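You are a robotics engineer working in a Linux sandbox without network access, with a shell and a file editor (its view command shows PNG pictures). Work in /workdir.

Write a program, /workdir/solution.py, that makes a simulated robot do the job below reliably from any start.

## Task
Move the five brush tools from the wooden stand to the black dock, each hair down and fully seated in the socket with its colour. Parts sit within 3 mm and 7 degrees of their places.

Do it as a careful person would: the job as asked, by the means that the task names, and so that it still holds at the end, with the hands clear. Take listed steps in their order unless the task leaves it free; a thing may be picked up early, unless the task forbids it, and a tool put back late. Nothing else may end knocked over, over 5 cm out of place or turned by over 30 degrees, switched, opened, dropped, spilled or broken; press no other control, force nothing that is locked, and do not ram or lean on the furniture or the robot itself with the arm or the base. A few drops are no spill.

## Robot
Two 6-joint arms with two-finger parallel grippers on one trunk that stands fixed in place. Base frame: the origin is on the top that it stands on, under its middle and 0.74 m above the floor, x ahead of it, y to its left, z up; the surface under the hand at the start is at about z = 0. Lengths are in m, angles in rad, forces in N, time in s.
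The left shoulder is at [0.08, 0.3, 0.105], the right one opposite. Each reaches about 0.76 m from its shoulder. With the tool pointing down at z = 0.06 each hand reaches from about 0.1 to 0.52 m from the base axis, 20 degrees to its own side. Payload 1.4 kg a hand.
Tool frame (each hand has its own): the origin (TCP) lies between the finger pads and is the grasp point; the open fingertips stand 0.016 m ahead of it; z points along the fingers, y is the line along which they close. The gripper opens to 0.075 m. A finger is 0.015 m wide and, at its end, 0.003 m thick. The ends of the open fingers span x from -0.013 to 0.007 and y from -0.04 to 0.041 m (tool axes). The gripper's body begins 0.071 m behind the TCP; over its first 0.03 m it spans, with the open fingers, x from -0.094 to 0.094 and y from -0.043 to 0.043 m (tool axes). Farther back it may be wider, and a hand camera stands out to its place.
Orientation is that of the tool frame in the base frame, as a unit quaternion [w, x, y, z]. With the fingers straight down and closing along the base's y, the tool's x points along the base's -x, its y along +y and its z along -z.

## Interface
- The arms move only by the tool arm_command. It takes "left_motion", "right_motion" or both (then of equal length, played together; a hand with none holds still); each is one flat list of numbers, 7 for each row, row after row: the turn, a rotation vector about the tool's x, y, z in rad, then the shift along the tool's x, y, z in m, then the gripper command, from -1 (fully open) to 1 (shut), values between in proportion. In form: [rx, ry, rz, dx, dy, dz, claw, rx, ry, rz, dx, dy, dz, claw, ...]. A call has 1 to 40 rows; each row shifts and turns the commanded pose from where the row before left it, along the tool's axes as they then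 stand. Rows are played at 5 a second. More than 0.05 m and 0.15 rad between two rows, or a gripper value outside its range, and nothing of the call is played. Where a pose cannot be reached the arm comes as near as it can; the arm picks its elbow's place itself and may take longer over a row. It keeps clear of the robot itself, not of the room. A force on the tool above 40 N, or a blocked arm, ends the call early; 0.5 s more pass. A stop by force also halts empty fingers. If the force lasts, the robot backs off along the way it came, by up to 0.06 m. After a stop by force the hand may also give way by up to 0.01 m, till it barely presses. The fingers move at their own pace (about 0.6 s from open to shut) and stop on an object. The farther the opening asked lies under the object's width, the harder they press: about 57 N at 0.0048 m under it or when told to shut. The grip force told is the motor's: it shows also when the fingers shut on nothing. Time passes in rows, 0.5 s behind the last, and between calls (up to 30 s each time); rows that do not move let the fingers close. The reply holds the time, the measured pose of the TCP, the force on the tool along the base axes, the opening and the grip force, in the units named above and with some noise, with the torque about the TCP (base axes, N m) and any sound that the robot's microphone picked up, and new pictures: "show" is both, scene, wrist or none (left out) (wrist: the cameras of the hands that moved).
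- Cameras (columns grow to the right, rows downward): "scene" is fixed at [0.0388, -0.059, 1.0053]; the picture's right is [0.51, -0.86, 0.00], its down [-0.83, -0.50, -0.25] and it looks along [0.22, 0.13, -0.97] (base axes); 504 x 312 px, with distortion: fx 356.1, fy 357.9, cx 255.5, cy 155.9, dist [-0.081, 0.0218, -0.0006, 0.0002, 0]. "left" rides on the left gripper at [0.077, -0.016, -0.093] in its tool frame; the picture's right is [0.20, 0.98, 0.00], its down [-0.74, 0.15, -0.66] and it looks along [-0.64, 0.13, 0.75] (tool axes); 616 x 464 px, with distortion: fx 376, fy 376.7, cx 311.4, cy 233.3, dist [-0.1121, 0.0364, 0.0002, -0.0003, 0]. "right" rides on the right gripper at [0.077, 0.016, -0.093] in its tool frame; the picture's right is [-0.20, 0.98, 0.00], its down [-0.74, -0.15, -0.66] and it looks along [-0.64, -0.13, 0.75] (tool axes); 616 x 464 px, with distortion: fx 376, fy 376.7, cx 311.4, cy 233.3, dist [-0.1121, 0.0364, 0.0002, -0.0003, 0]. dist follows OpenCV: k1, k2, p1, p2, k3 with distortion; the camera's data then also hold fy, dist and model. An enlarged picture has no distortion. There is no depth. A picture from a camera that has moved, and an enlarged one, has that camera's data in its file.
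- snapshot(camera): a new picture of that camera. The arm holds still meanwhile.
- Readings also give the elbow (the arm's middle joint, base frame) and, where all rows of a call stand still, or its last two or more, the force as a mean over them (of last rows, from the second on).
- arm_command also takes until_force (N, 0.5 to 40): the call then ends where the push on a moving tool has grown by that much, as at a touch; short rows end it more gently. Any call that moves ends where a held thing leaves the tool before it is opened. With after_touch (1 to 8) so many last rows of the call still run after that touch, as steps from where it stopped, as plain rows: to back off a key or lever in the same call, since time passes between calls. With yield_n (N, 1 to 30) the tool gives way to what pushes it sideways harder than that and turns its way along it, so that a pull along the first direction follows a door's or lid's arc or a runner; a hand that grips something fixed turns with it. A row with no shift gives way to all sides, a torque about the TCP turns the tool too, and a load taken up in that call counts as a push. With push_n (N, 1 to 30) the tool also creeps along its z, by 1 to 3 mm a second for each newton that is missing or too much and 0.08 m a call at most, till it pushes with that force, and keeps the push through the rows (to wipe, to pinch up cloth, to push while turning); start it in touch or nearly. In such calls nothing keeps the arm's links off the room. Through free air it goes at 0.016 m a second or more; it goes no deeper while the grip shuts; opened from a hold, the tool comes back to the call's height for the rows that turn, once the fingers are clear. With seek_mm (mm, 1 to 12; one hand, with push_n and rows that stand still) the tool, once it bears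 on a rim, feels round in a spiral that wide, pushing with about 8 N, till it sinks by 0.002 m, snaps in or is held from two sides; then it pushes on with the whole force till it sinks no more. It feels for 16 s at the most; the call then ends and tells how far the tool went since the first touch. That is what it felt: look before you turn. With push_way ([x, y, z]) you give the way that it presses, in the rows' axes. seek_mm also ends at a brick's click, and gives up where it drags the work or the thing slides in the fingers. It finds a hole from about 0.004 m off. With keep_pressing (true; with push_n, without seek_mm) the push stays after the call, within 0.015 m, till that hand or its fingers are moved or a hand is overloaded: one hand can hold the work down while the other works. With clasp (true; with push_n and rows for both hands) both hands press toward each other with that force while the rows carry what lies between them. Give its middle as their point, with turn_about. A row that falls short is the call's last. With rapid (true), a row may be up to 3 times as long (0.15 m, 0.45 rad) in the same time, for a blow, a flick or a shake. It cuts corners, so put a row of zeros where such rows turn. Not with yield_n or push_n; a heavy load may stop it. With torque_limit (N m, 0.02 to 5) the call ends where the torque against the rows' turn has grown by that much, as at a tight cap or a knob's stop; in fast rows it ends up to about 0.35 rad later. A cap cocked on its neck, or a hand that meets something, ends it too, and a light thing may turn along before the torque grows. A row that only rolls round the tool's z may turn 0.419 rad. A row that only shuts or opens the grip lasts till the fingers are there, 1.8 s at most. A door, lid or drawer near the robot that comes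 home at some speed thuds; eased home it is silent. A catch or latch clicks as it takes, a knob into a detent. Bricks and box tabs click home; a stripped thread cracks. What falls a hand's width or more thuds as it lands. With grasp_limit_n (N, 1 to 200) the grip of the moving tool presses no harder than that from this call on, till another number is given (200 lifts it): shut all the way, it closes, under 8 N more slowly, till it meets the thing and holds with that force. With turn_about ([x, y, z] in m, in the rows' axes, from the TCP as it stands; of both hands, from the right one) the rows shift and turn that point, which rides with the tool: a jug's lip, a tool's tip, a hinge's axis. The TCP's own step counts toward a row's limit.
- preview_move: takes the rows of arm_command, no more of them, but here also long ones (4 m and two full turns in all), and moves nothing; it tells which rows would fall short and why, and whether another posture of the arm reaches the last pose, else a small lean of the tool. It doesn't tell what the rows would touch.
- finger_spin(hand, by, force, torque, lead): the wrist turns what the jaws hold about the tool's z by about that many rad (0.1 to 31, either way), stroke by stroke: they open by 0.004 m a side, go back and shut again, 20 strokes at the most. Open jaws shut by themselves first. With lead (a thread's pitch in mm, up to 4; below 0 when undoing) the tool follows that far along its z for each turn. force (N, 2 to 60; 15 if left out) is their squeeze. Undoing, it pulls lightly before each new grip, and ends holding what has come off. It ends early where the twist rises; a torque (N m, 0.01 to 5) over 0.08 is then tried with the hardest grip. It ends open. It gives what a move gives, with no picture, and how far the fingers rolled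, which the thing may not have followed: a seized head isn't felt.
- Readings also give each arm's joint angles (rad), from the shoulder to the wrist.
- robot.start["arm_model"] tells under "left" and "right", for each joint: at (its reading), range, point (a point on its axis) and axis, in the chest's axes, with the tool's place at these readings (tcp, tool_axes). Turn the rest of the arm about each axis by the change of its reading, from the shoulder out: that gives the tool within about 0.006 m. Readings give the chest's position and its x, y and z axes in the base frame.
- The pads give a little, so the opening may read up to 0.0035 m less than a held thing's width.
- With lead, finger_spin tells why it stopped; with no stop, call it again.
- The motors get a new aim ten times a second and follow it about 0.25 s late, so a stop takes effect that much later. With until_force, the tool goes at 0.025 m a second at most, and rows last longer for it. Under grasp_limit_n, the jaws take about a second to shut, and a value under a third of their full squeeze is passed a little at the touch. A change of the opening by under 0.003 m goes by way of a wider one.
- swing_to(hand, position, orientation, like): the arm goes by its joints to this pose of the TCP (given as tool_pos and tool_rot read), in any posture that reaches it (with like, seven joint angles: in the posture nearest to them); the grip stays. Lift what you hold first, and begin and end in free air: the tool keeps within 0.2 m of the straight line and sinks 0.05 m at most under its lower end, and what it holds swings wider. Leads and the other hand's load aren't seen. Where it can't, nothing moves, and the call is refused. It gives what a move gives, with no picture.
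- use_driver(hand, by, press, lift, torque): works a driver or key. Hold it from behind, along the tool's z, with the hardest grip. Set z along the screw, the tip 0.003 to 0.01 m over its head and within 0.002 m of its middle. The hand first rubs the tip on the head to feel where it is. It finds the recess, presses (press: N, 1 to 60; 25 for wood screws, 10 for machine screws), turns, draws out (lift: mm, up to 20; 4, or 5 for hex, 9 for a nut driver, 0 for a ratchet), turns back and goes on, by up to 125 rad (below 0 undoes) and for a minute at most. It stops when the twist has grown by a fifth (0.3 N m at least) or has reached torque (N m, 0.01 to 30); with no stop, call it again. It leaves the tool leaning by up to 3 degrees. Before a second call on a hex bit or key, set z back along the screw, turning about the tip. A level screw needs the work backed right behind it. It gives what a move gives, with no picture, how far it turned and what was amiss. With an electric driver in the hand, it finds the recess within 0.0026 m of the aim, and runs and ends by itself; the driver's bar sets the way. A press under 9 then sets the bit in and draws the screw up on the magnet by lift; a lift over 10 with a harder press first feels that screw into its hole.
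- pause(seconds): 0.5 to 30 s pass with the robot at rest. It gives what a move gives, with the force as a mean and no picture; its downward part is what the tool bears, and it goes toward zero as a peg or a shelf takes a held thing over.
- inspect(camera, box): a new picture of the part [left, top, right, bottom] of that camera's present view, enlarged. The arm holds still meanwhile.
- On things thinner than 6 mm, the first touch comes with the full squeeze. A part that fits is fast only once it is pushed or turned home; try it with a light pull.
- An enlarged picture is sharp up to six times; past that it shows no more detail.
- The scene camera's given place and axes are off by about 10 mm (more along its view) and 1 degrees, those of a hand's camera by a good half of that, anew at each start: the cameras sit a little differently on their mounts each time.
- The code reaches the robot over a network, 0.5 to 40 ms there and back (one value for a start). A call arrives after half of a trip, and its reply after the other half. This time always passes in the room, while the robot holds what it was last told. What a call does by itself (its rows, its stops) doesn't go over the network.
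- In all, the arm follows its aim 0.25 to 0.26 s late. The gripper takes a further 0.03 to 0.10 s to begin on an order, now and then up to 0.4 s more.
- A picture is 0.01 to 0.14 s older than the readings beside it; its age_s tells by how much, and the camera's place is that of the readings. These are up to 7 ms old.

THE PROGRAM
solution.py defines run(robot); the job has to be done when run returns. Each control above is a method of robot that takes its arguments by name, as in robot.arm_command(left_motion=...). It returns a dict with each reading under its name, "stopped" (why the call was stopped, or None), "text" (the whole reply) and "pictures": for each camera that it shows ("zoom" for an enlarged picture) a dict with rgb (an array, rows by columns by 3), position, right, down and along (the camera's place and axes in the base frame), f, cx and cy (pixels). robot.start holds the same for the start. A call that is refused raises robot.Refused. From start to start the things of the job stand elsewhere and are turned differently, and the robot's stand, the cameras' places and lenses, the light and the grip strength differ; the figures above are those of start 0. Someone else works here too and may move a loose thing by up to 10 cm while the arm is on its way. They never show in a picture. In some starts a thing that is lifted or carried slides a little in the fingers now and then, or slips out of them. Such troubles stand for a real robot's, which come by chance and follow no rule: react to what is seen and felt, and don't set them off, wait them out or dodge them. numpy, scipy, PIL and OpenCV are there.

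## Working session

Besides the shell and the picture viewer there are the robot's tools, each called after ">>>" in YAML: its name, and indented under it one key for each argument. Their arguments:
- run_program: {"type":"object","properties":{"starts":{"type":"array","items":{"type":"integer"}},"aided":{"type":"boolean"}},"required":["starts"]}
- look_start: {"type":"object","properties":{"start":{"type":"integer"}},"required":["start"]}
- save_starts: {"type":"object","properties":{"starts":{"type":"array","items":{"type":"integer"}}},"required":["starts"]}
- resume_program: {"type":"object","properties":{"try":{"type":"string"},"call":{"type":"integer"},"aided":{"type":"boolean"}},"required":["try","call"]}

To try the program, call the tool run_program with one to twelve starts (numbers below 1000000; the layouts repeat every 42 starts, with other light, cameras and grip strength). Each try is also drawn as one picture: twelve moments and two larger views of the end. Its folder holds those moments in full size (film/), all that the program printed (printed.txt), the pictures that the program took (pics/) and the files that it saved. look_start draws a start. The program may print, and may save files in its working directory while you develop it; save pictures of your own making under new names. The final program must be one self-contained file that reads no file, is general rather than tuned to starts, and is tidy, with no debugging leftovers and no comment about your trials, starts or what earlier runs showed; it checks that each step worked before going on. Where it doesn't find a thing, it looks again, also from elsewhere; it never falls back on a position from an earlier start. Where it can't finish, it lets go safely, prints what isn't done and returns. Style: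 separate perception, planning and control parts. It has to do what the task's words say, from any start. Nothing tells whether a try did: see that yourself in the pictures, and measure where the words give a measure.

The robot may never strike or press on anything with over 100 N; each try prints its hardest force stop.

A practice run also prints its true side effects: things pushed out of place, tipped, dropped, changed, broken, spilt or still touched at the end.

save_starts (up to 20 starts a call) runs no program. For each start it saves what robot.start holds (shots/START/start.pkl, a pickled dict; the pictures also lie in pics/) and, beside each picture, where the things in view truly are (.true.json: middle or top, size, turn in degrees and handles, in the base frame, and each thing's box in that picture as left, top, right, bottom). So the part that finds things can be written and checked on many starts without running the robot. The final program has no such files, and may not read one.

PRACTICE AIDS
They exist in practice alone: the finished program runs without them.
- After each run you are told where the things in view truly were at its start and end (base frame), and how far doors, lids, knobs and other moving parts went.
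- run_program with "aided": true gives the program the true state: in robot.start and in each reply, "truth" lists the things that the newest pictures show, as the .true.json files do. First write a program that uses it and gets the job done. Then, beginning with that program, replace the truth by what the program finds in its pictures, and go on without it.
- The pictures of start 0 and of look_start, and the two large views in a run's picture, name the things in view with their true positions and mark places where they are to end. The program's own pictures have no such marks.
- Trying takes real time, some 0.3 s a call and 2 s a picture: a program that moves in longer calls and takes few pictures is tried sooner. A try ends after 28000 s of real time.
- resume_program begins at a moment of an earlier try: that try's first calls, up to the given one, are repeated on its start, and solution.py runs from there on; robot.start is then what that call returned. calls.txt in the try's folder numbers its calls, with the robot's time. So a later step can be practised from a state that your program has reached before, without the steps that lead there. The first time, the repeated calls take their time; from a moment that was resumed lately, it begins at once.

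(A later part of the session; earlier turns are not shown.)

```bash
cd /workdir; cat src/j_job.py src/h_arm.py
```

```text
# ---------------------------------------------------------------- control: the job

MOST_STEPS = 80
MOST_SETBACKS = 10  # in a row
MOST_EFFORTS = 15  # to recover one brush
PATIENCE = 5  # efforts after which the other brushes go first; a fruitless search counts as many


class Job:
    """Takes the brushes one by one to their sockets, planning anew after every move and every setback."""

    def __init__(self, robot):
        self.arms = {side: Arm(robot, side) for side in MOUNTS}
        self.world = World({side: arm.kinematics for side, arm in self.arms.items()})
        self.lookout = Lookout(self.arms, self.world)
        self.barred, self.stance = [], None
        self.efforts = dict.fromkeys(COLOURS, 0)
        self.setbacks, self.checked = 0, False

    def planner(self):
        return Planner(self.world, {side: arm.mount for side, arm in self.arms.items()}, self.barred)

    def grasp(self, arm, colour, block, grip):
        """Lowers the open fingers around a block and shuts them on it."""
        arm.approach(over_seat(arm.kinematics, block, grip, 0.0), 0.001)
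        self.world.unproven.add(colour)
        arm.take_hold(colour, block, grip_width(grip_across(grip)))
        del self.world.seats[colour]

    def come_to(self, arm, colour, grip):
        """Brings the open hand close over a brush in its seat. Returns the brush's pose as seen from there."""
        seat = self.world.seats[colour]
        self.stance = seat[:2], arm.side, grip_across(grip)
        arm.set_opening(grip_width(grip_across(grip)) + 2 * GRIP_ROOM)
        arm.travel(before_seat(arm.kinematics, self.world.seat_pose(seat), grip, 0.06))
        block = self.lookout.sight_block(arm, colour)
        height = min(0.08, arm.pose[2, 3] - TOP - GRIP_HEIGHT)
        above, around = (over_seat(arm.kinematics, block, grip, step) for step in (height, 0.025))
        arm.follow([above])
        arm.approach(around, 0.002)
        return self.lookout.sight_block(arm, colour)

    def over(self, arm, seat, height, shift=(0, 0)):
        """The tool's pose for the brush in the hand over a seat, or shifted from there along the seat's axes."""
        pose = over_seat(arm.kinematics, self.world.seat_pose(seat) @ frame(place=(*shift, 0)), inverse(arm.load), height)
        if pose is None:
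            raise Setback(f"the {seat.fixture} is out of reach")
        return pose

    def thread(self, arm, seat):
        """Brings the brush's hair and shaft down through the opening. Where they meet the rim, it tries beside."""
        neighbours = self.world.boxes(seat.fixture)
        arm.travel(before_seat(arm.kinematics, self.world.seat_pose(seat), inverse(arm.load), HOVER + 0.004, neighbours))
        for shift in ((0, 0), (0, 0), (0, 0.003), (0, -0.003), (0.005, 0), (-0.005, 0)):
            self.lookout.sight(arm, seat.fixture)
            way = [self.over(arm, seat, height, share * np.array(shift))
                   for height, share in ((HOVER - 0.003, 1), (0.06, 1), (0.045, 1), (0.03, 0), (ENTRY, 0))]
            arm.follow(way[:1])
            arm.settle(way[0], arm.tip, 0.0015)
            if arm.feel_along(way[1:]):
                return
            arm.rise(HOVER)
        raise Setback(f"the {arm.colour} brush does not find the opening")

    def push_home(self, arm, seat):
        """Lowers the tenon into the opening. Where it meets the rim, it tries a little ahead and behind."""
        for shift in (0, 0, 0.0025, -0.0025, 0):
            if arm.height < ENTRY - 0.003:
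                arm.rise(ENTRY + 0.002)
            self.lookout.sight(arm, seat.fixture)
            pose = self.over(arm, seat, ENTRY)
            arm.settle(shifted(pose, shift * heading_of(pose)), moved(arm.load, (0, 0, -TENON[2])))
            arm.play(straight(arm.command, raised(arm.command, -ENTRY - 0.002), 0.004), until_force=TOUCH)
            if arm.height < 0.002:
                break

    def leave_seated(self, arm, seat):
        """Pushes the brush home, lets go and looks at it; if it stands askew, it is gripped and seated again."""
        colour = arm.colour
        for _ in range(3):
            self.push_home(arm, seat)
            grip, self.world.seats[colour] = inverse(arm.load), seat
            arm.let_go(arm.opening + 2 * GRIP_ROOM)
            arm.rise(0.03)
            block = self.lookout.sight_block(arm, colour)
            if colour not in self.world.unproven:
                return
            self.grasp(arm, colour, block, grip)
        raise Setback(f"the {colour} brush does not stay seated")

    def place(self, arm, seat):
        self.stance = seat[:2], arm.side, grip_across(inverse(arm.load))
        self.thread(arm, seat)
        self.leave_seated(arm, seat)

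    def carry(self, move):
        self.checked, arm = False, self.lookout.take(move.side)
        self.grasp(arm, move.colour, self.come_to(arm, move.colour, move.grip), move.grip)
        arm.rise(HOVER)
        self.place(arm, move.target)

    def prove(self, colour, planner):
        """Looks closely at a brush that has got into its socket unseen, and seats it anew if it needs that."""
        self.efforts[colour] += 3
        if move := planner.visit(colour):
            arm = self.lookout.take(move.side)
            block = self.come_to(arm, colour, move.grip)
            if colour in self.world.unproven:
                self.grasp(arm, colour, block, move.grip)
                self.leave_seated(arm, move.target)

    def gather(self, arm, colour, hold, way_out):
        """Picks up a brush that lies about. If its head is hidden, the fingers are given more room."""
        brush, seen = self.world.loose[colour], False
        arm.travel(backed(brush @ hold.grip, APPROACH))
        for distance in (0.035, 0.0):
            sighted = self.lookout.sight_loose(arm, colour, brush)
            if sighted is not None:
                brush, seen = sighted, True
            arm.set_opening(hold.width + (2 if seen else 4) * GRIP_ROOM)
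            arm.approach(backed(brush @ hold.grip, distance), 0.0015)
        arm.take_hold(colour, brush, hold.width)
        del self.world.loose[colour]
        if not arm.feel_along(straight(arm.pose, shifted(arm.pose, way_out)), TUG):
            raise Setback(f"the {colour} brush is caught on something")
        arm.retreat()

    def recover(self, colour, planner):
        """Searches for a brush that is in no seat and picks it up, if a hand can get at it."""
        self.efforts[colour] += 1
        self.world.unproven.add(colour)
        if self.lookout.find_loose(colour):
            rescue, brush = Rescue(planner, colour), self.world.loose[colour]
            for side, hold in rescue.choices(brush, self.efforts[colour]):
                arm = self.lookout.take(side)
                arm.work_fingers(hold.width + 3 * GRIP_ROOM)
                if arm.can_come(brush @ hold.grip, APPROACH):
                    self.checked, self.stance = False, rescue.stance(side, hold)
                    self.gather(arm, colour, hold, rescue.way_out(brush, hold))
                    return
        self.efforts[colour] += PATIENCE

    def lay_down(self, arm, planner):
        """Lays the brush in the hand on a clear part of the table."""
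        brush = Rescue(planner, arm.colour).clearing(arm.side, Hold("as held", inverse(arm.load), arm.opening, 0.0))
        if brush is None:
            raise Setback(f"there is no room for the {arm.colour} brush")
        pose = raised(brush @ inverse(arm.load), -0.006)
        if not arm.head_for(pose) and arm.pose[2, 3] > pose[2, 3] + 0.01:
            if math.dist(arm.pose[:2, 3], pose[:2, 3]) > 0.04:
                raise Setback("something is in the hand's way")
            arm.feel_along(straight(arm.pose, pose))
        self.world.loose[arm.colour] = brush
        arm.let_go(arm.opening + 3 * GRIP_ROOM)
        arm.retreat()

    def set_down(self, arm, planner):
        """Puts the brush in the hand into the best seat that its grip allows, else or after many setbacks on the table."""
        seat = planner.refuge(arm.colour, arm.side, inverse(arm.load), -0.01)[1]
        if seat is None or self.setbacks >= MOST_SETBACKS / 2:
            self.lay_down(arm, planner)
        else:
            self.place(arm, seat)

    def step(self):
        """Does what is next to do. Returns False if nothing is left that can be done."""
        for fixture in sorted(self.lookout.unsure, reverse=True):
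            self.lookout.survey(fixture)
        planner = self.planner()
        holding = [side for side, arm in self.arms.items() if arm.load is not None]
        hopeful = [colour for colour in COLOURS if self.efforts[colour] < MOST_EFFORTS]
        lost = [colour for colour in hopeful if colour in self.lookout.missing()]
        fallen = [colour for colour in lost if colour in self.world.loose and self.efforts[colour] < PATIENCE]
        doubtful = [colour for colour in hopeful if colour in self.world.unproven and self.world.is_home(colour)]
        if holding:
            self.set_down(self.lookout.take(holding[0]), planner)
        elif fallen:
            self.recover(fallen[0], planner)
        elif move := planner.next_move():
            self.carry(move)
        elif not self.checked:
            self.checked = True
            self.lookout.unsure.update(("dock", "stand") if self.lookout.missing() else ("dock",))
        elif lost:
            self.recover(lost[0], planner)
        elif doubtful:
            self.prove(doubtful[0], planner)
        else:
            return False
        return True

    def take_back(self, setback):
        """Notes a setback and takes the hands up and out of whatever they are at."""
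        print(f"Trying again: {setback}")
        self.barred.append(self.stance)
        if isinstance(setback, Slip):
            self.world.loose[setback.colour] = frame(place=(*setback.place[:2], 0))
        if isinstance(setback, (Slip, Bump)):
            self.lookout.unsure.update(("dock", "stand"))
        for arm in self.arms.values():
            with contextlib.suppress(Setback):
                arm.retreat()

    def finish(self):
        """Empties the hands, takes them clear and tells how far the job got."""
        for side, arm in self.arms.items():
            with contextlib.suppress(Setback):
                if arm.load is not None:
                    self.lay_down(self.lookout.take(side), self.planner())
        for arm in self.arms.values():
            with contextlib.suppress(Setback):
                arm.park()
        left = [colour for colour in COLOURS if colour in self.world.unproven or not self.world.is_home(colour)]
        print(f"Not seated in the dock: {', '.join(left)}" if left else "All five brushes are seated in their sockets.")

    def work(self):
        for _ in range(MOST_STEPS):
            try:
                if self.setbacks == MOST_SETBACKS or not self.step():
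                    break
                self.setbacks = 0
            except Setback as setback:
                self.setbacks += 1
                self.take_back(setback)
        self.finish()


def run(robot):
    Job(robot).work()
# ---------------------------------------------------------------- control: one arm

TOUCH = 15.0  # the force at which a gentle move ends
TUG = 30.0  # the same when the hand draws back


class Setback(Exception):
    """A step did not work out, so the world has to be looked at and planned for anew."""


class Bump(Setback):
    """A quick move was stopped, so the arm may have shifted something."""


class Slip(Setback):
    """A brush has left the fingers at some place."""

    def __init__(self, colour, place):
        super().__init__(f"the {colour} brush has slipped out of the fingers")
        self.colour, self.place = colour, place


class Arm:
    """Moves one arm. Its methods take and give true poses, as far as the cameras have told them."""

    def __init__(self, robot, side):
        self.robot, self.side, self.reply = robot, side, robot.start
        self.kinematics = Kinematics(robot.start["arm_model"][side], np.array(robot.start["chest position"]))
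        self.mount, self.mount_share = MOUNTS[side], 0.0
        self.command, self.claw = self.read_pose, -1.0
        self.correction = np.eye(4)
        self.colour = self.load = None  # the brush in the hand, and its pose in tool axes
        self.span = 0.0  # the opening with which it was taken
        self.parked = False

    def reading(self, name):
        return self.reply[f"{self.side}_{name}"]

    @property
    def read_pose(self):
        w, x, y, z = self.reading("tool_rot")
        return frame(Rotation.from_quat([x, y, z, w]).as_matrix(), self.reading("tool_pos"))

    @property
    def joints(self):
        return self.kinematics.solve(self.read_pose)

    @property
    def pose(self):
        return self.correction @ self.kinematics.true_pose(self.joints)

    @property
    def opening(self):
        return self.reading("opening")

    @property
    def tip(self):
        """The point of the hand or its brush that reaches farthest down, in tool axes."""
        return FINGERTIPS if self.load is None else moved(self.load, (0, 0, -BRUSH_DROP))

    @property
    def height(self):
        """How high the block in the hand is over the fixtures."""
        return (self.pose @ self.load)[2, 3] - TOP

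    def spheres(self):
        """Middles (tool axes) and radii of spheres that cover the hand and its brush: the head if it hangs, else all of it."""
        middles, radii = hand_spheres(self.mount, max(self.opening, FULL_OPENING * (1 - self.claw) / 2))
        if self.load is None:
            return middles, radii
        radius = 0.03 if can_seat(inverse(self.load)) else 0.07
        return np.vstack([middles, moved(self.load, BLOCK_MIDDLE)]), np.append(radii, radius)

    def aim(self, pose):
        """The command that brings the tool to a true pose; at the end of the arm's reach it leans a little."""
        if pose is not None:
            pose = inverse(self.correction) @ pose
            pose = self.kinematics.within_reach(pose, pose[:3, 3], 0.045, 0.012)
        if pose is None:
            raise Setback("a pose is out of reach")
        return self.kinematics.pose_at(self.kinematics.joints_for(pose))

    def motion(self, commands):
        """The argument that makes rows of up to 40 commands."""
        steps = map(offset, [self.command, *commands], commands)
        return {f"{self.side}_motion": [float(value) for step in steps for value in (*step, self.claw)]}

    def send(self, commands, **options):
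        """Plays up to 40 commands. Returns why the arm stopped early, or None."""
        try:
            self.reply = self.robot.arm_command(**self.motion(commands), **options)
        except self.robot.Refused as refusal:
            return str(refusal)
        self.command = commands[-1]
        return self.reply["stopped"] or ("the arm cannot go that way" if "out of reach" in self.reply["text"] else None)

    def lags(self, distance, angle):
        return np.greater(gap(self.command, self.read_pose), (distance, angle)).any()

    def play(self, commands, **options):
        """Plays the commands, and eases off if something holds the arm up. Returns why it stopped early, or None."""
        self.parked, stopped = False, None
        while commands and not stopped:
            stopped, commands = self.send(commands[:40], **options), commands[40:]
            if not stopped and self.lags(0.02, 0.13):
                self.send(straight(self.command, self.read_pose)[:40])
                stopped = "the arm is held up"
        if stopped:
            self.command = self.read_pose
        if self.load is not None and self.opening < 0.75 * self.span:
            slip = Slip(self.colour, self.pose[:3, 3])
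            self.let_go(self.span)
            raise slip
        return stopped

    def commands(self, poses):
        """Commands, close enough together to be rows, that lead through true poses."""
        commands = [self.command]
        for pose in poses:
            commands += by_joints(self.kinematics, commands[-1], self.aim(pose))
        return commands[1:]

    def follow(self, poses):
        stopped = self.play(self.commands(poses))
        if stopped:
            raise Bump(stopped)

    def feel_along(self, poses, force=TOUCH):
        """Goes gently through the poses until it touches something. Returns whether it went all the way."""
        return not self.play(self.commands(poses), until_force=force)

    def way_to(self, pose):
        """Poses that lead to a pose over all things."""
        start, self.correction = self.pose, np.eye(4)
        self.aim(pose)
        return air_way(self.kinematics, start, pose, self.tip, *self.spheres())

    def can_come(self, pose, distance):
        """Whether the robot would let the hand come up to a pose along its fingers, from that far away."""
        try:
            way = self.way_to(backed(pose, distance)) + [backed(pose, step) for step in np.linspace(distance / 2, -0.002, 7)]
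            return "fall short" not in self.robot.preview_move(**self.motion([self.aim(step) for step in way]))["text"]
        except (Setback, self.robot.Refused):
            return False

    def head_for(self, pose):
        """Goes to the pose by a way over all things, gently where that comes low. Returns whether nothing was touched."""
        way, (middles, radii) = self.way_to(pose), self.spheres()
        lowest = [min(moved(step, self.tip)[2], (moved(step, middles)[:, 2] - radii).min()) for step in way]
        high = next((index for index, height in enumerate(lowest) if height < TOP + 0.008), len(way))
        self.follow(way[:high])
        return self.feel_along(way[high:])

    def travel(self, pose):
        if not self.head_for(pose):
            raise Setback("something is in the hand's way")
        if self.lags(0.008, 0.05):
            self.command = self.read_pose

    def way_up(self, height):
        """Poses that lead straight up until the brush in the hand, or one that it might hold, is so high over the fixtures."""
        brush = frame(place=self.pose[:3, 3] - (0, 0, GRIP_HEIGHT)) if self.load is None else self.pose @ self.load
        grip, now = inverse(brush) @ self.pose, brush[2, 3] - TOP
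        heights = np.linspace(now, height, 3 + int((height - now) / 0.015))[1:] if now < height - 0.002 else ()
        poses = (over_seat(self.kinematics, raised(brush, -now), grip, step) for step in heights)
        return list(itertools.takewhile(lambda pose: pose is not None, poses))

    def rise(self, height):
        self.follow(self.way_up(height))

    def retreat(self):
        """Goes gently up and out of whatever the hand is at; where that way is barred, back along its fingers first."""
        height = 0.06 if self.load is None else HOVER
        if not self.feel_along(self.way_up(height), TUG):
            self.feel_along(straight(self.pose, backed(self.pose, 0.05)), TUG)
            self.feel_along(self.way_up(height), TUG)

    def settle(self, pose, point=(0, 0, 0), tolerance=0.0007):
        """Works off what friction leaves between the tool and the pose, judged at a point in tool axes."""
        aim = self.aim(pose)
        for _ in range(5):
            miss = (moved(self.pose, point) - moved(pose, point)) * (1, 1, 0.5)
            if np.linalg.norm(miss) < tolerance and gap(self.pose, pose)[1] < 0.015 or self.lags(0.011, 0.08):
                return
            if self.play(straight(self.command, nudged(self.command, 0.7 * offset(self.read_pose, aim)))):
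                return

    def approach(self, pose, tolerance):
        """Goes gently straight to the pose and makes sure that it has got there."""
        free_lag = gap(self.command, self.read_pose)[0]
        if self.feel_along(straight(self.pose, pose)):
            self.settle(pose, tolerance=tolerance)
        if self.lags(max(0.007, free_lag + 0.004), 0.05):
            self.play(straight(self.command, self.read_pose))
        if gap(self.pose, pose)[0] > 0.006:
            raise Setback("something is in the hand's way")

    def set_opening(self, opening):
        """Sets the opening for the moves to come."""
        self.claw = float(np.clip(1 - 2 * opening / FULL_OPENING, -1, 1))

    def work_fingers(self, opening):
        self.set_opening(opening)
        self.play([self.command] * 3)

    def take_hold(self, colour, brush, most):
        """Shuts the fingers on a brush, which is at most so wide between them."""
        grip = inverse(brush) @ self.pose
        load, across = inverse(grip), grip_across(grip)
        axes, width = (np.eye(3)[1 - across], grip_width(across)) if on_block(grip) else ((1, 1, 0), SHAFT)
        self.work_fingers(0)
        if not width - 0.004 < self.opening < most + 0.002:
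            self.work_fingers(max(most, self.opening) + 2 * GRIP_ROOM)
            raise Setback(f"the {colour} brush is not in the fingers")
        self.colour, self.span = colour, self.opening
        self.load = squared(load, grip[:3, 1] * axes) if self.opening < width + 0.002 else load

    def let_go(self, opening):
        """Stops pressing on whatever the hand touches and opens the fingers."""
        self.colour = self.load = None
        self.play([self.read_pose])
        self.work_fingers(opening)

    def park(self):
        if not self.parked:
            self.travel(park_pose(self.kinematics))
            self.parked = True

    def view(self):
        """A picture in tool axes that tells what the fingers and their brush hide."""
        view = hand_picture(self.robot.start["pictures"][self.side], np.eye(4), self.mount, self.opening)
        for box in () if self.load is None else brush_shape(self.colour).placed(self.load).boxes:
            view.hide(box.corners())
        return view

    def picture(self):
        data = self.robot.snapshot(camera=self.side)["pictures"][self.side]
        if self.opening > FULL_OPENING - 0.002 and self.mount_share < 0.93:
            fit = locate_mount(data, MOUNTS[self.side], self.opening)
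            if fit.share > self.mount_share:
                self.mount, self.mount_share = fit.pose, fit.share
        return hand_picture(data, self.pose, self.mount, self.opening)
```

```bash
cd /workdir; grep -n -E "^(9[4-9]|1[0-4][0-9]) " runs/049_start33/dbg.txt | cut -c1-260 | head -120; sed -n 100,146p runs/049_start33/calls.txt | cut -c1-200
```

```text
100 318.9 s arm_command
101 320.1 s arm_command
102 327.7 s arm_command
103 327.7 s snapshot
104 329.0 s arm_command
105 329.8 s arm_command
106 332.6 s arm_command
107 332.6 s snapshot
108 335.5 s arm_command
109 336.2 s arm_command
110 336.9 s arm_command
111 337.7 s arm_command
112 338.4 s arm_command
113 340.0 s arm_command
114 340.0 s snapshot
115 341.7 s arm_command
116 342.4 s arm_command
117 343.2 s arm_command
118 343.9 s arm_command
119 344.7 s arm_command
120 346.0 s arm_command
121 346.0 s snapshot
122 347.5 s arm_command
123 348.3 s arm_command
124 349.0 s arm_command
125 349.8 s arm_command
126 350.5 s arm_command
127 351.8 s arm_command
128 351.8 s snapshot
129 354.6 s arm_command
130 355.4 s arm_command
131 356.1 s arm_command
132 356.9 s arm_command
133 357.6 s arm_command
134 358.8 s arm_command
135 358.9 s snapshot
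136 360.0 s arm_command
137 360.8 s arm_command
138 361.5 s arm_command
139 362.3 s arm_command
140 363.0 s arm_command
141 364.2 s arm_command
142 365.0 s arm_command
143 366.8 s arm_command
144 367.7 s arm_command
145 367.8 s snapshot
146 375.4 s arm_command
```

```bash
cd /workdir; cat dev/sheet.py; ls runs/049_start33/pics | sed -n 1,80p | tr '\n' ' '; cat src/i_lookout.py
```

```text
import cv2,numpy as np,sys
run,out,cols,*ns=sys.argv[1:];cols=int(cols);ims=[]
for n in ns:
    im=cv2.resize(cv2.imread(f"{run}/pics/{n[:-1]}_{'left' if n[-1]=='l' else 'right'}.png"),(308,232),interpolation=cv2.INTER_AREA);cv2.putText(im,n,(4,16),0,0.55,(0,255,255),2);ims.append(im)
while len(ims)%cols: ims.append(0*ims[0])
cv2.imwrite(out,np.vstack([np.hstack(ims[i:i+cols]) for i in range(0,len(ims),cols)]))
000_left.json 000_left.png 000_right.json 000_right.png 000_scene.json 000_scene.png 004_left.json 004_left.png 007_left.json 007_left.png 013_right.json 013_right.png 015_right.json 015_right.png 018_right.json 018_right.png 023_right.json 023_right.png 040_left.json 040_left.png 043_left.json 043_left.png 046_left.json 046_left.png 050_right.json 050_right.png 054_left.json 054_left.png 057_left.json 057_left.png 061_right.json 061_right.png 064_right.json 064_right.png 070_right.json 070_right.png 072_right.json 072_right.png 088_right.json 088_right.png 090_right.json 090_right.png 093_right.json 093_right.png 100_right.json 100_right.png 103_right.json 103_right.png 110_right.json 110_right.png 114_right.json 114_right.png 120_right.json 120_right.png 126_left.json 126_left.png 131_right.json 131_right.png 135_right.json 135_right.png 143_right.json 143_right.png 150_right.json 150_right.png 157_right.json 157_right.png 165_right.json 165_right.png 175_right.json 175_right.png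 178_right.json 178_right.png 182_right.json 182_right.png 198_left.json 198_left.png 201_left.json 201_left.png 203_left.json 203_left.png # ---------------------------------------------------------------- control: looking

OTHER = {"left": "right", "right": "left", "stand": "dock", "dock": "stand"}
LEAST_SCORE = 0.2
SURE_FIXTURE = 0.56
SURE_BLOCK = 0.4
LEAST_EDGES = 40
LIKELY_LOOSE = 0.94
SURE_LOOSE = 1.02
MOST_EXAMINED = 12


class Lookout:
    """Points the hands' cameras at things and keeps the world up to date."""

    def __init__(self, arms, world):
        self.arms, self.world = arms, world
        self.unsure = {"dock", "stand"}

    def take(self, side):
        """The arm of that side, with the other one out of its way."""
        self.arms[OTHER[side]].park()
        return self.arms[side]

    def missing(self):
        held = [arm.colour for arm in self.arms.values()]
        return [colour for colour in COLOURS if colour not in self.world.seats and colour not in held]

    def look_at(self, side, points, choice, others=()):
        """A picture of the points from the best viewpoint, or from one of the next best; None if there is none."""
        arm = self.arms[side]
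        pose = next(itertools.islice(viewpoints(arm.kinematics, arm.view(), points, arm.tip, others), choice, None), None)
        if pose is None:
            return None
        if arm.load is None:
            arm.set_opening(FULL_OPENING)
        self.take(side).travel(pose)
        return arm.picture()

    def obstacles(self, arm, fixture):
        """What may hide parts of a fixture from a hand's camera."""
        held = [] if arm.load is None else brush_shape(arm.colour).placed(arm.pose @ arm.load).boxes
        return held + self.world.boxes(OTHER[fixture]) + self.world.loose_boxes()

    def take_in(self, arm, picture, fixture, fit):
        """Updates the world and the arm's pose by a sighting, and moves the picture's camera to match."""
        tool = self.world.take_in(arm.side, arm.joints, fixture, inverse(arm.pose) @ fit.pose)
        arm.correction = tool @ inverse(arm.pose) @ arm.correction
        picture.pose = tool @ arm.mount

    def sight(self, arm, fixture):
        """Looks at a fixture whose place is about known, and at the brush in the hand."""
        picture, world = arm.picture(), self.world
        if arm.load is not None:
            brush = locate_held(picture, arm.colour, arm.pose, arm.pose @ arm.load, world.boxes(fixture))
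            arm.load = inverse(arm.pose) @ brush
        shape, guess, others = world.shape(fixture), world.pose(fixture), self.obstacles(arm, fixture)
        if len(expected_edges(picture, shape.placed(guess), others).points) < LEAST_EDGES:
            return picture
        fit = locate_fixture(picture, shape, guess, others, world.doubt(arm.side, arm.joints, fixture), arm.pose)
        if not is_sure(fit, SURE_FIXTURE):
            self.unsure.add(fixture)
            raise Setback(f"the {fixture} is not where it was")
        self.take_in(arm, picture, fixture, fit)
        return picture

    def sight_block(self, arm, colour):
        """The pose of a brush that the hand is close to and that should be in its seat."""
        world, seat = self.world, self.world.seats[colour]
        doubt = ASKEW if colour in world.unproven else SEATED
        picture = self.sight(arm, seat.fixture)
        fit = locate_block(picture, colour, world.seat_pose(seat), world.boxes(seat.fixture, colour), doubt)
        if not is_sure(fit, SURE_BLOCK):
            self.unsure.add(seat.fixture)
            raise Setback(f"the {colour} brush is not where it was")
        if seat.fixture == "stand":
            world.seats[colour] = seat._replace(yaw=yaw_of(inverse(world.pose("stand")) @ fit.pose))
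        if fit.pose[2, 3] - TOP < 0.002 and lean_of(fit.pose) < 0.06:
            world.unproven.discard(colour)
        return fit.pose

    def search(self, picture, fixture):
        """Where on the table a picture shows the fixture, or None."""
        if picture is None:
            return None
        if fixture in self.world.found:
            yaws = yaw_of(self.world.pose(fixture)) + np.radians(np.arange(-80, 80, 2))
        else:
            yaws = np.radians(np.arange(-180, 180 if fixture == "stand" else 0, 2))
        score, pose = search_table(picture, self.world.shape(fixture), yaws)
        return pose if score > LEAST_SCORE else None

    def clues(self, fixture):
        """Places where the fixture may be: where it was, then where views over the whole table show it.

        Each comes with whether it is exact, as the known place of the screwed-down dock is.
        """
        sides = ["left", "right"]
        if fixture in self.world.found:
            yield self.world.pose(fixture), fixture == "dock"
        elif OTHER[fixture] in self.world.found and self.world.pose(OTHER[fixture])[1, 3] > 0:
            sides.reverse()
        for choice, side in itertools.product(range(3), sides):
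            pose = self.search(self.look_at(side, half_table(self.arms[side].kinematics), choice), fixture)
            if pose is not None:
                yield pose, False

    def survey(self, fixture):
        """Finds a fixture and the brushes in it. A brush that shows from no side counts as missing."""
        world = self.world
        colours = world.colours_in(fixture) + self.missing()
        expected = set(colours if fixture == "stand" else world.colours_in(fixture))
        for guess, exact in self.clues(fixture):
            readings = []
            for choice in range(3):
                side = "left" if guess[1, 3] > 0 else "right"
                picture = self.look_at(side, fixture_points(fixture, guess), choice)
                guess = guess if exact else self.search(picture, fixture)
                if picture is None or guess is None:
                    break
                blocks = self.read(self.arms[side], picture, fixture, guess, colours)
                readings += [] if blocks is None else [blocks]
                if readings and expected <= set().union(*readings):
                    break
            if readings:
                world.seats = {colour: seat for colour, seat in world.seats.items() if seat.fixture != fixture}
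                world.seats.update({colour: Seat(fixture, *place) for blocks in readings for colour, place in blocks.items()})
                world.loose = {colour: pose for colour, pose in world.loose.items() if colour not in world.seats}
                self.unsure.discard(fixture)
                return
        raise Setback(f"the {fixture} is not to be found")

    def read(self, arm, picture, fixture, guess, colours):
        """Takes in the fixture that a picture shows near the guess. Returns its brushes, or None if it is unclear."""
        world, others = self.world, self.obstacles(arm, fixture)
        pose, labels = locate_fixture(picture, world.shape(fixture), guess, others).pose, world.labels
        if fixture == "dock" and fixture not in world.found:
            labels = read_labels(picture, pose, others)
            if labels is None:
                return None
        bare = stand_shape() if fixture == "stand" else dock_shape(labels)
        fit, blocks = read_fixture(picture, fixture, bare, pose, colours, others)
        if not is_sure(fit, SURE_FIXTURE):
            return None
        world.labels = labels
        if fixture not in world.found:
            world.put(fixture, fit.pose)
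        self.take_in(arm, picture, fixture, fit)
        return blocks

    def patches(self, colour, points, choice):
        """Looks at the points, and gives the score, brush pose and patch of all that may be the brush, best first."""
        others = self.world.boxes("stand") + self.world.boxes("dock")
        picture = self.look_at("left" if points[:, 1].mean() > 0 else "right", points, choice, others)
        patches = [] if picture is None else patches_in(picture, colour, self.world.label_boxes(colour), others)
        return sorted(((*fit_brush([patch]), patch) for patch in patches), key=lambda option: -option[0])

    def examine(self, colour, first, place):
        """The pose of the brush that a patch belongs to, told by looks from other sides; None if it is no brush."""
        patches, score, pose = [first], 0.0, None
        for look in looks_around(place, 0.04):
            patches += [patch for own, _, patch in self.patches(colour, *look) if own > 0.85 and may_be_one([*patches, patch])][:1]
            if len(patches) > 1:
                score, pose = fit_brush(patches)
            if len(patches) > 2 and score > SURE_LOOSE:
                break
        return pose if score > (SURE_LOOSE if len(patches) < 3 else LIKELY_LOOSE) else None

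    def find_loose(self, colour):
        """Searches the table for a brush, beginning where it was last. Returns whether it was found."""
        start, examined = self.world.loose.get(colour, self.world.pose("stand"))[:3, 3], []
        for look in looks_over_table(start):
            for score, guess, patch in self.patches(colour, *look):
                place = moved(guess, HEAD_MIDDLE)
                if score > LIKELY_LOOSE and len(examined) < MOST_EXAMINED and all(patch.miss(old) > 0.025 for old in examined):
                    examined.append(place)
                    pose = self.examine(colour, patch, place)
                    if pose is not None:
                        self.world.loose[colour] = pose
                        return True
        return False

    def sight_loose(self, arm, colour, guess):
        """The pose of a loose brush that the hand is close to; None if its head is hidden from here."""
        picture, others = arm.picture(), self.world.boxes("stand") + self.world.boxes("dock")
        if len(expected_edges(picture, head_shape(colour).placed(guess), others).points) < LEAST_EDGES / 2:
            return None
        fit = locate_loose(picture, colour, guess, others)
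        if not is_sure(fit, SURE_BLOCK):
            raise Setback(f"the {colour} brush does not lie where it seemed to")
        return fit.pose
```

```bash
cd /workdir; cat runs/049_start33/dbg.txt | sed -n 1,260p | cut -c1-240 | grep -n "" | sed -n 85,190p; ls runs/049_start33/o1*
```

```text
85:[30 87]   fixture 0.82 238 [-0. -0.  0.  0.  0.  0.]
86:[30 87]   blocks {'red': (1, 80), 'green': (2, 60), 'white': (3, 160), 'blue': (4, 129)}
87:[30 87]   fixture 0.82 238 [-0. -0.  0.  0.  0. -0.]
88:[30 87] LOOK_AT left 1
89:[31 103]     play l 40 z 0.2599 lag [-0.2 -0.4  0.1 -0.3  0.7  0. ] [0.4, 0.2, 0.2] 0.075 
90:[31 103]     play l 0 z 0.2599 lag [-0.2 -0.4  0.1 -0.3  0.7  0. ] [0.4, 0.2, 0.2] 0.075 {'until_force': 15.0}
91:[32 103]   table 0.78 [0.211, 0.031] -126
92:[32 103]   fixture 0.95 327 [ 0.1 -0.2 -2.2  0.7 -0.1 -0.8]
93:[32 103]   blocks {'red': (1, 80), 'green': (2, 60), 'white': (3, 160), 'blue': (4, 130)}
94:[32 103]   fixture 0.95 328 [-0. -0. -0.  0. -0.  0.]
95:[32 103]   blocks {'red': (1, 80), 'green': (2, 60), 'white': (3, 160), 'blue': (4, 130)}
96:[32 103]   fixture 0.95 327 [ 0. -0.  0. -0.  0. -0.]
97:[32 103]   blocks {'red': (1, 81), 'green': (2, 60), 'white': (3, 160), 'blue': (4, 130)}
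98:[32 103]   fixture 0.95 327 [-0.  0. -0.  0. -0.  0.]
99:[32 103] LOOK_AT left 2
100:[33 109]     play l 18 z 0.2092 lag [ 0.2  0.4 -0.  -0.8 -0.3  0. ] [0.5, 0.3, 1.0] 0.075 
101:[33 109]     play l 0 z 0.2092 lag [ 0.2  0.4 -0.  -0.8 -0.3  0. ] [0.5, 0.3, 1.0] 0.075 {'until_force': 15.0}
102:[34 109]   table 0.57 [0.211, 0.037] -130
103:[34 109]   fixture 0.95 292 [-0.1  0.2  2.   4.5  6.2 -0.3]
104:[34 109]   blocks {'red': (1, 80), 'green': (2, 60), 'white': (3, 160), 'blue': (4, 130)}
105:[34 109]   fixture 0.95 292 [ 0.  0.  0.  0.  0. -0.]
106:[34 109]   blocks {'red': (1, 80), 'green': (2, 60), 'white': (3, 160), 'blue': (4, 130)}
107:[34 109]   fixture 0.95 293 [ 0. -0. -0. -0.  0. -0.]
108:[34 109]   blocks {'red': (1, 80), 'green': (2, 59), 'white': (3, 160), 'blue': (4, 130)}
109:[34 109]   fixture 0.95 291 [-0.  0.  0.  0. -0.  0.]
110:[34 109] SURVEY dock
111:[34 109] LOOK_AT right 0
112:[35 116]     play l 23 z 0.2491 lag [ 0.1  0.2  0.1  1.4  2.3 -0.9] [-0.4, -0.1, -0.8] 0.075 
113:[35 116]     play l 0 z 0.2491 lag [ 0.1  0.2  0.1  1.4  2.3 -0.9] [-0.4, -0.1, -0.8] 0.075 {'until_force': 15.0}
114:[36 119]     play r 13 z 0.3966 lag [ 0.3  0.4 -0.1 -1.1  1.  -1.2] [-1.0, -0.2, -0.7] 0.0749 
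115:[36 119]     play r 0 z 0.3966 lag [ 0.3  0.4 -0.1 -1.1  1.  -1.2] [-1.0, -0.2, -0.7] 0.0749 {'until_force': 15.0}
116:[37 119]   fixture 1.00 253 [ 0.1  0.3 -0.1 -1.3  0.6  0.8]
117:[37 119]   blocks {}
118:[37 119]   fixture 1.00 254 [ 0.  0.  0.  0.  0. -0.]
119:[37 119]   blocks {}
120:[37 119]   fixture 1.00 254 [ 0.  0.  0. -0. -0.  0.]
121:[37 119]   blocks {}
122:[37 119]   fixture 1.00 254 [-0.  0.  0.  0.  0. -0.]
123:[37 119] RECOVER yellow
124:[37 119] FIND_LOOSE yellow
125:[37 119] LOOK_AT left 0
126:[38 125]     play r 13 z 0.2484 lag [-0.3 -0.   0.1 -3.4 -1.2 -1.6] [-0.7, 0.4, 0.2] 0.0749 
127:[38 125]     play r 0 z 0.2484 lag [-0.3 -0.   0.1 -3.4 -1.2 -1.6] [-0.7, 0.4, 0.2] 0.0749 {'until_force': 15.0}
128:[39 128]     play l 15 z 0.2209 lag [-0.3  0.   0.   1.8  0.8  2.6] [-1.2, 0.5, -0.8] 0.075 
129:[39 128]     play l 0 z 0.2209 lag [-0.3  0.   0.   1.8  0.8  2.6] [-1.2, 0.5, -0.8] 0.075 {'until_force': 15.0}
130:[40 128] LOOK_AT left 1
131:[41 137]     play l 40 z 0.1910 lag [ 0.  -0.3  0.1 -0.6 -0.6 -0.2] [0.4, 0.5, -0.2] 0.075 
132:[41 137]     play l 0 z 0.1910 lag [ 0.  -0.3  0.1 -0.6 -0.6 -0.2] [0.4, 0.5, -0.2] 0.075 {'until_force': 15.0}
133:[42 137]   spot 1 1.02 ([0.239, -0.224, 0.018], 'axis', [-0.12, 0.99, 0.0], 'xz 1.00')
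134:[42 137] EXAMINE yellow
135:[42 137] LOOK_AT right 0
136:[43 147]     play l 40 z 0.2509 lag [-0.1  0.4  0.5 -0.4  1.5  0.8] [0.0, 0.7, -0.2] 0.075 
137:[43 147]     play l 0 z 0.2509 lag [-0.1  0.4  0.5 -0.4  1.5  0.8] [0.0, 0.7, -0.2] 0.075 {'until_force': 15.0}
138:[44 150]     play r 11 z 0.2262 lag [ 0.2  0.2 -0.1 -2.5  1.3  0.4] [-0.5, 0.5, 0.3] 0.0749 
139:[44 150]     play r 0 z 0.2262 lag [ 0.2  0.2 -0.1 -2.5  1.3  0.4] [-0.5, 0.5, 0.3] 0.0749 {'until_force': 15.0}
140:[45 150]   spot 1 1.11 ([0.24, -0.227, 0.018], 'axis', [-0.02, 1.0, -0.0], 'xz 1.00')
141:[45 150]   spot 1 0.94 ([0.612, -0.288, 0.025], 'axis', [0.82, -0.26, -0.51], 'xz 0.85')
142:[45 150]   spot 2 1.06 ([0.239, -0.226, 0.018], 'axis', [-0.04, 1.0, -0.0], 'xz 1.00')
143:[45 150] LOOK_AT right 1
144:[46 156]     play r 12 z 0.1913 lag [-0.1 -0.1  0.3 -1.3  0.6 -0.4] [-0.7, 0.1, -0.8] 0.0749 
145:[46 156]     play r 0 z 0.1913 lag [-0.1 -0.1  0.3 -1.3  0.6 -0.4] [-0.7, 0.1, -0.8] 0.0749 {'until_force': 15.0}
146:[47 156]   spot 1 1.11 ([0.245, -0.226, 0.014], 'axis', [-0.04, 1.0, 0.0], 'xz 0.00')
147:[47 156]   spot 1 0.94 ([0.631, -0.286, 0.028], 'axis', [0.88, -0.23, -0.42], 'xz 0.91')
148:[47 156]   spot 3 1.07 ([0.239, -0.226, 0.018], 'axis', [-0.04, 1.0, 0.0], 'xz -1.00')
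149:[47 156] FOUND True ([0.239, -0.226, 0.018], 'axis', [-0.04, 1.0, 0.0], 'xz -1.00') [([0.239, -0.237, 0.018], 90, -78.0)]
150:[48 163]     play r 3 z 0.1913 lag [-0.2 -0.1  0.  -1.2  0.4 -0.4] [-0.7, -0.3, -1.2] 0.0458 
151:[49 163]   way out [-0.0, 0.0, 0.0]
152:[49 163] GATHER yellow
153:[49 163] TAKE right ('deep', 90, 'w 0.028 cost 0.00')
154:[50 167]     play r 16 z 0.1598 lag [-0.2 -0.3 -0.   0.9  1.2 -1.5] [0.2, 0.4, 0.3] 0.0458 
155:[51 169]     play r 2 z 0.1063 lag [-0.3 -0.2 -0.2 -2.7  0.  -0.6] [0.9, 0.3, 0.8] 0.0458 {'until_force': 15.0}
156:[51 169] SIGHT_LOOSE yellow
157:[52 169]   fixture 0.84 42 [-0.1  0.1 -0.2  0.6 -1.4  2.7]
158:[52 169]   loose [0.2411, -0.2341, 0.0175] [([0.239, -0.237, 0.018], 90, -78.0)]
159:[53 172]     play r 3 z 0.0609 lag [-0.  -0.2  0.1 -0.3 -0.4 -0.4] [-0.6, -0.7, 0.0] 0.0398 {'until_force': 15.0}
160:[53 172]   settled [-0.4 -0.4 -0.5] 0.2
161:[53 172] SIGHT_LOOSE yellow
162:[54 172]   fixture 0.86 58 [ 0.   0.2  0.3  0.5 -0.4 -0.4]
163:[54 172]   loose [0.2416, -0.2345, 0.0169] [([0.239, -0.237, 0.018], 90, -78.0)]
164:[55 174]     play r 2 z 0.0241 lag [-0.3  0.1 -0.1  0.2 -0.8 -1.7] [-1.2, -1.1, 0.1] 0.0398 {'until_force': 15.0}
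165:[55 174]   settled [ 0.2 -0.8 -1.8] 0.3
166:[56 176]     play r 3 z 0.0241 lag [-0.3  0.   0.   0.4 -1.6 -1.7] [0.3, 0.8, -0.4] 0.0271 
167:[57 177]     play r 1 z 0.0239 lag [ 0.   0.   0.   0.5 -0.5 -0.1] [-0.8, 0.5, 4.9] 0.0271 {'until_force': 30.0}
168:[58 183]     play r 11 z 0.1641 lag [ 0.1 -0.1 -0.2 -0.1  0.2 -0.5] [-0.6, -0.3, -0.2] 0.0271 {'until_force': 30.0}
169:[58 183] SET_DOWN
170:[58 183] REFUGE (inf, None)
171:[58 183] LAY_DOWN
172:[58 183] CLEARING ([0.22, -0.389, 0.021], 'axis', [0.0, 1.0, 0.0], 'xz -1.00')
173:[59 189]     play r 10 z 0.2119 lag [-0.2 -0.1  0.2 -1.5  1.9 -0.6] [0.1, 0.8, -0.2] 0.0271 
174:[60 197]     play r 5 z 0.0243 lag [0.1 0.1 0.3 2.5 1.7 2.2] [0.4, 1.0, 4.6] 0.0271 {'until_force': 15.0}
175:[61 198]     play r 1 z 0.0244 lag [-0.2  0.2 -0.2  0.8  1.   0.2] [0.1, -0.6, 1.0] 0.0271 
176:[62 199]     play r 3 z 0.0243 lag [-0.4  0.2 -0.3  1.5  1.4  0.1] [-0.9, 0.6, -0.7] 0.0451 
177:[63 205]     play r 11 z 0.1604 lag [-0.2 -0.4 -0.1 -0.1  1.  -2.9] [0.2, -1.3, -0.2] 0.0451 {'until_force': 30.0}
178:[63 205] RECOVER yellow
179:[63 205] FIND_LOOSE yellow
180:[63 205] LOOK_AT right 0
181:[65 217]     play r 42 z 0.2141 lag [ 0.2 -0.3 -0.1 -2.5  0.6 -1.6] [-0.2, -0.3, 0.3] 0.075 
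182:[65 217]     play r 0 z 0.2141 lag [ 0.2 -0.3 -0.1 -2.5  0.6 -1.6] [-0.2, -0.3, 0.3] 0.075 {'until_force': 15.0}
183:[66 217]   spot 1 1.14 ([0.218, -0.389, 0.018], 'axis', [0.01, 1.0, 0.0], 'xz -1.00')
184:[66 217] EXAMINE yellow
185:[66 217] LOOK_AT right 0
186:[67 222]     play r 12 z 0.2105 lag [-0.1 -0.1  0.2 -0.5  2.1 -0.9] [-0.6, 0.4, 0.3] 0.075 
187:[67 222]     play r 0 z 0.2105 lag [-0.1 -0.1  0.2 -0.5  2.1 -0.9] [-0.6, 0.4, 0.3] 0.075 {'until_force': 15.0}
188:[68 222]   spot 1 1.11 ([0.223, -0.388, 0.018], 'axis', [0.01, 1.0, 0.0], 'xz -1.00')
189:[68 222]   spot 2 1.11 ([0.22, -0.389, 0.018], 'axis', [0.01, 1.0, -0.0], 'xz 1.00')
190:[68 222] LOOK_AT right 1
runs/049_start33/o103.jpg
runs/049_start33/o107.jpg
runs/049_start33/o114.jpg
runs/049_start33/o121.jpg
runs/049_start33/o128.jpg
runs/049_start33/o135.jpg
runs/049_start33/o145.jpg
runs/049_start33/o147.jpg
runs/049_start33/o151.jpg
runs/049_start33/o166.jpg
runs/049_start33/o168.jpg
runs/049_start33/o170.jpg
runs/049_start33/o173.jpg
runs/049_start33/o184.jpg
runs/049_start33/o187.jpg
runs/049_start33/o190.jpg
```

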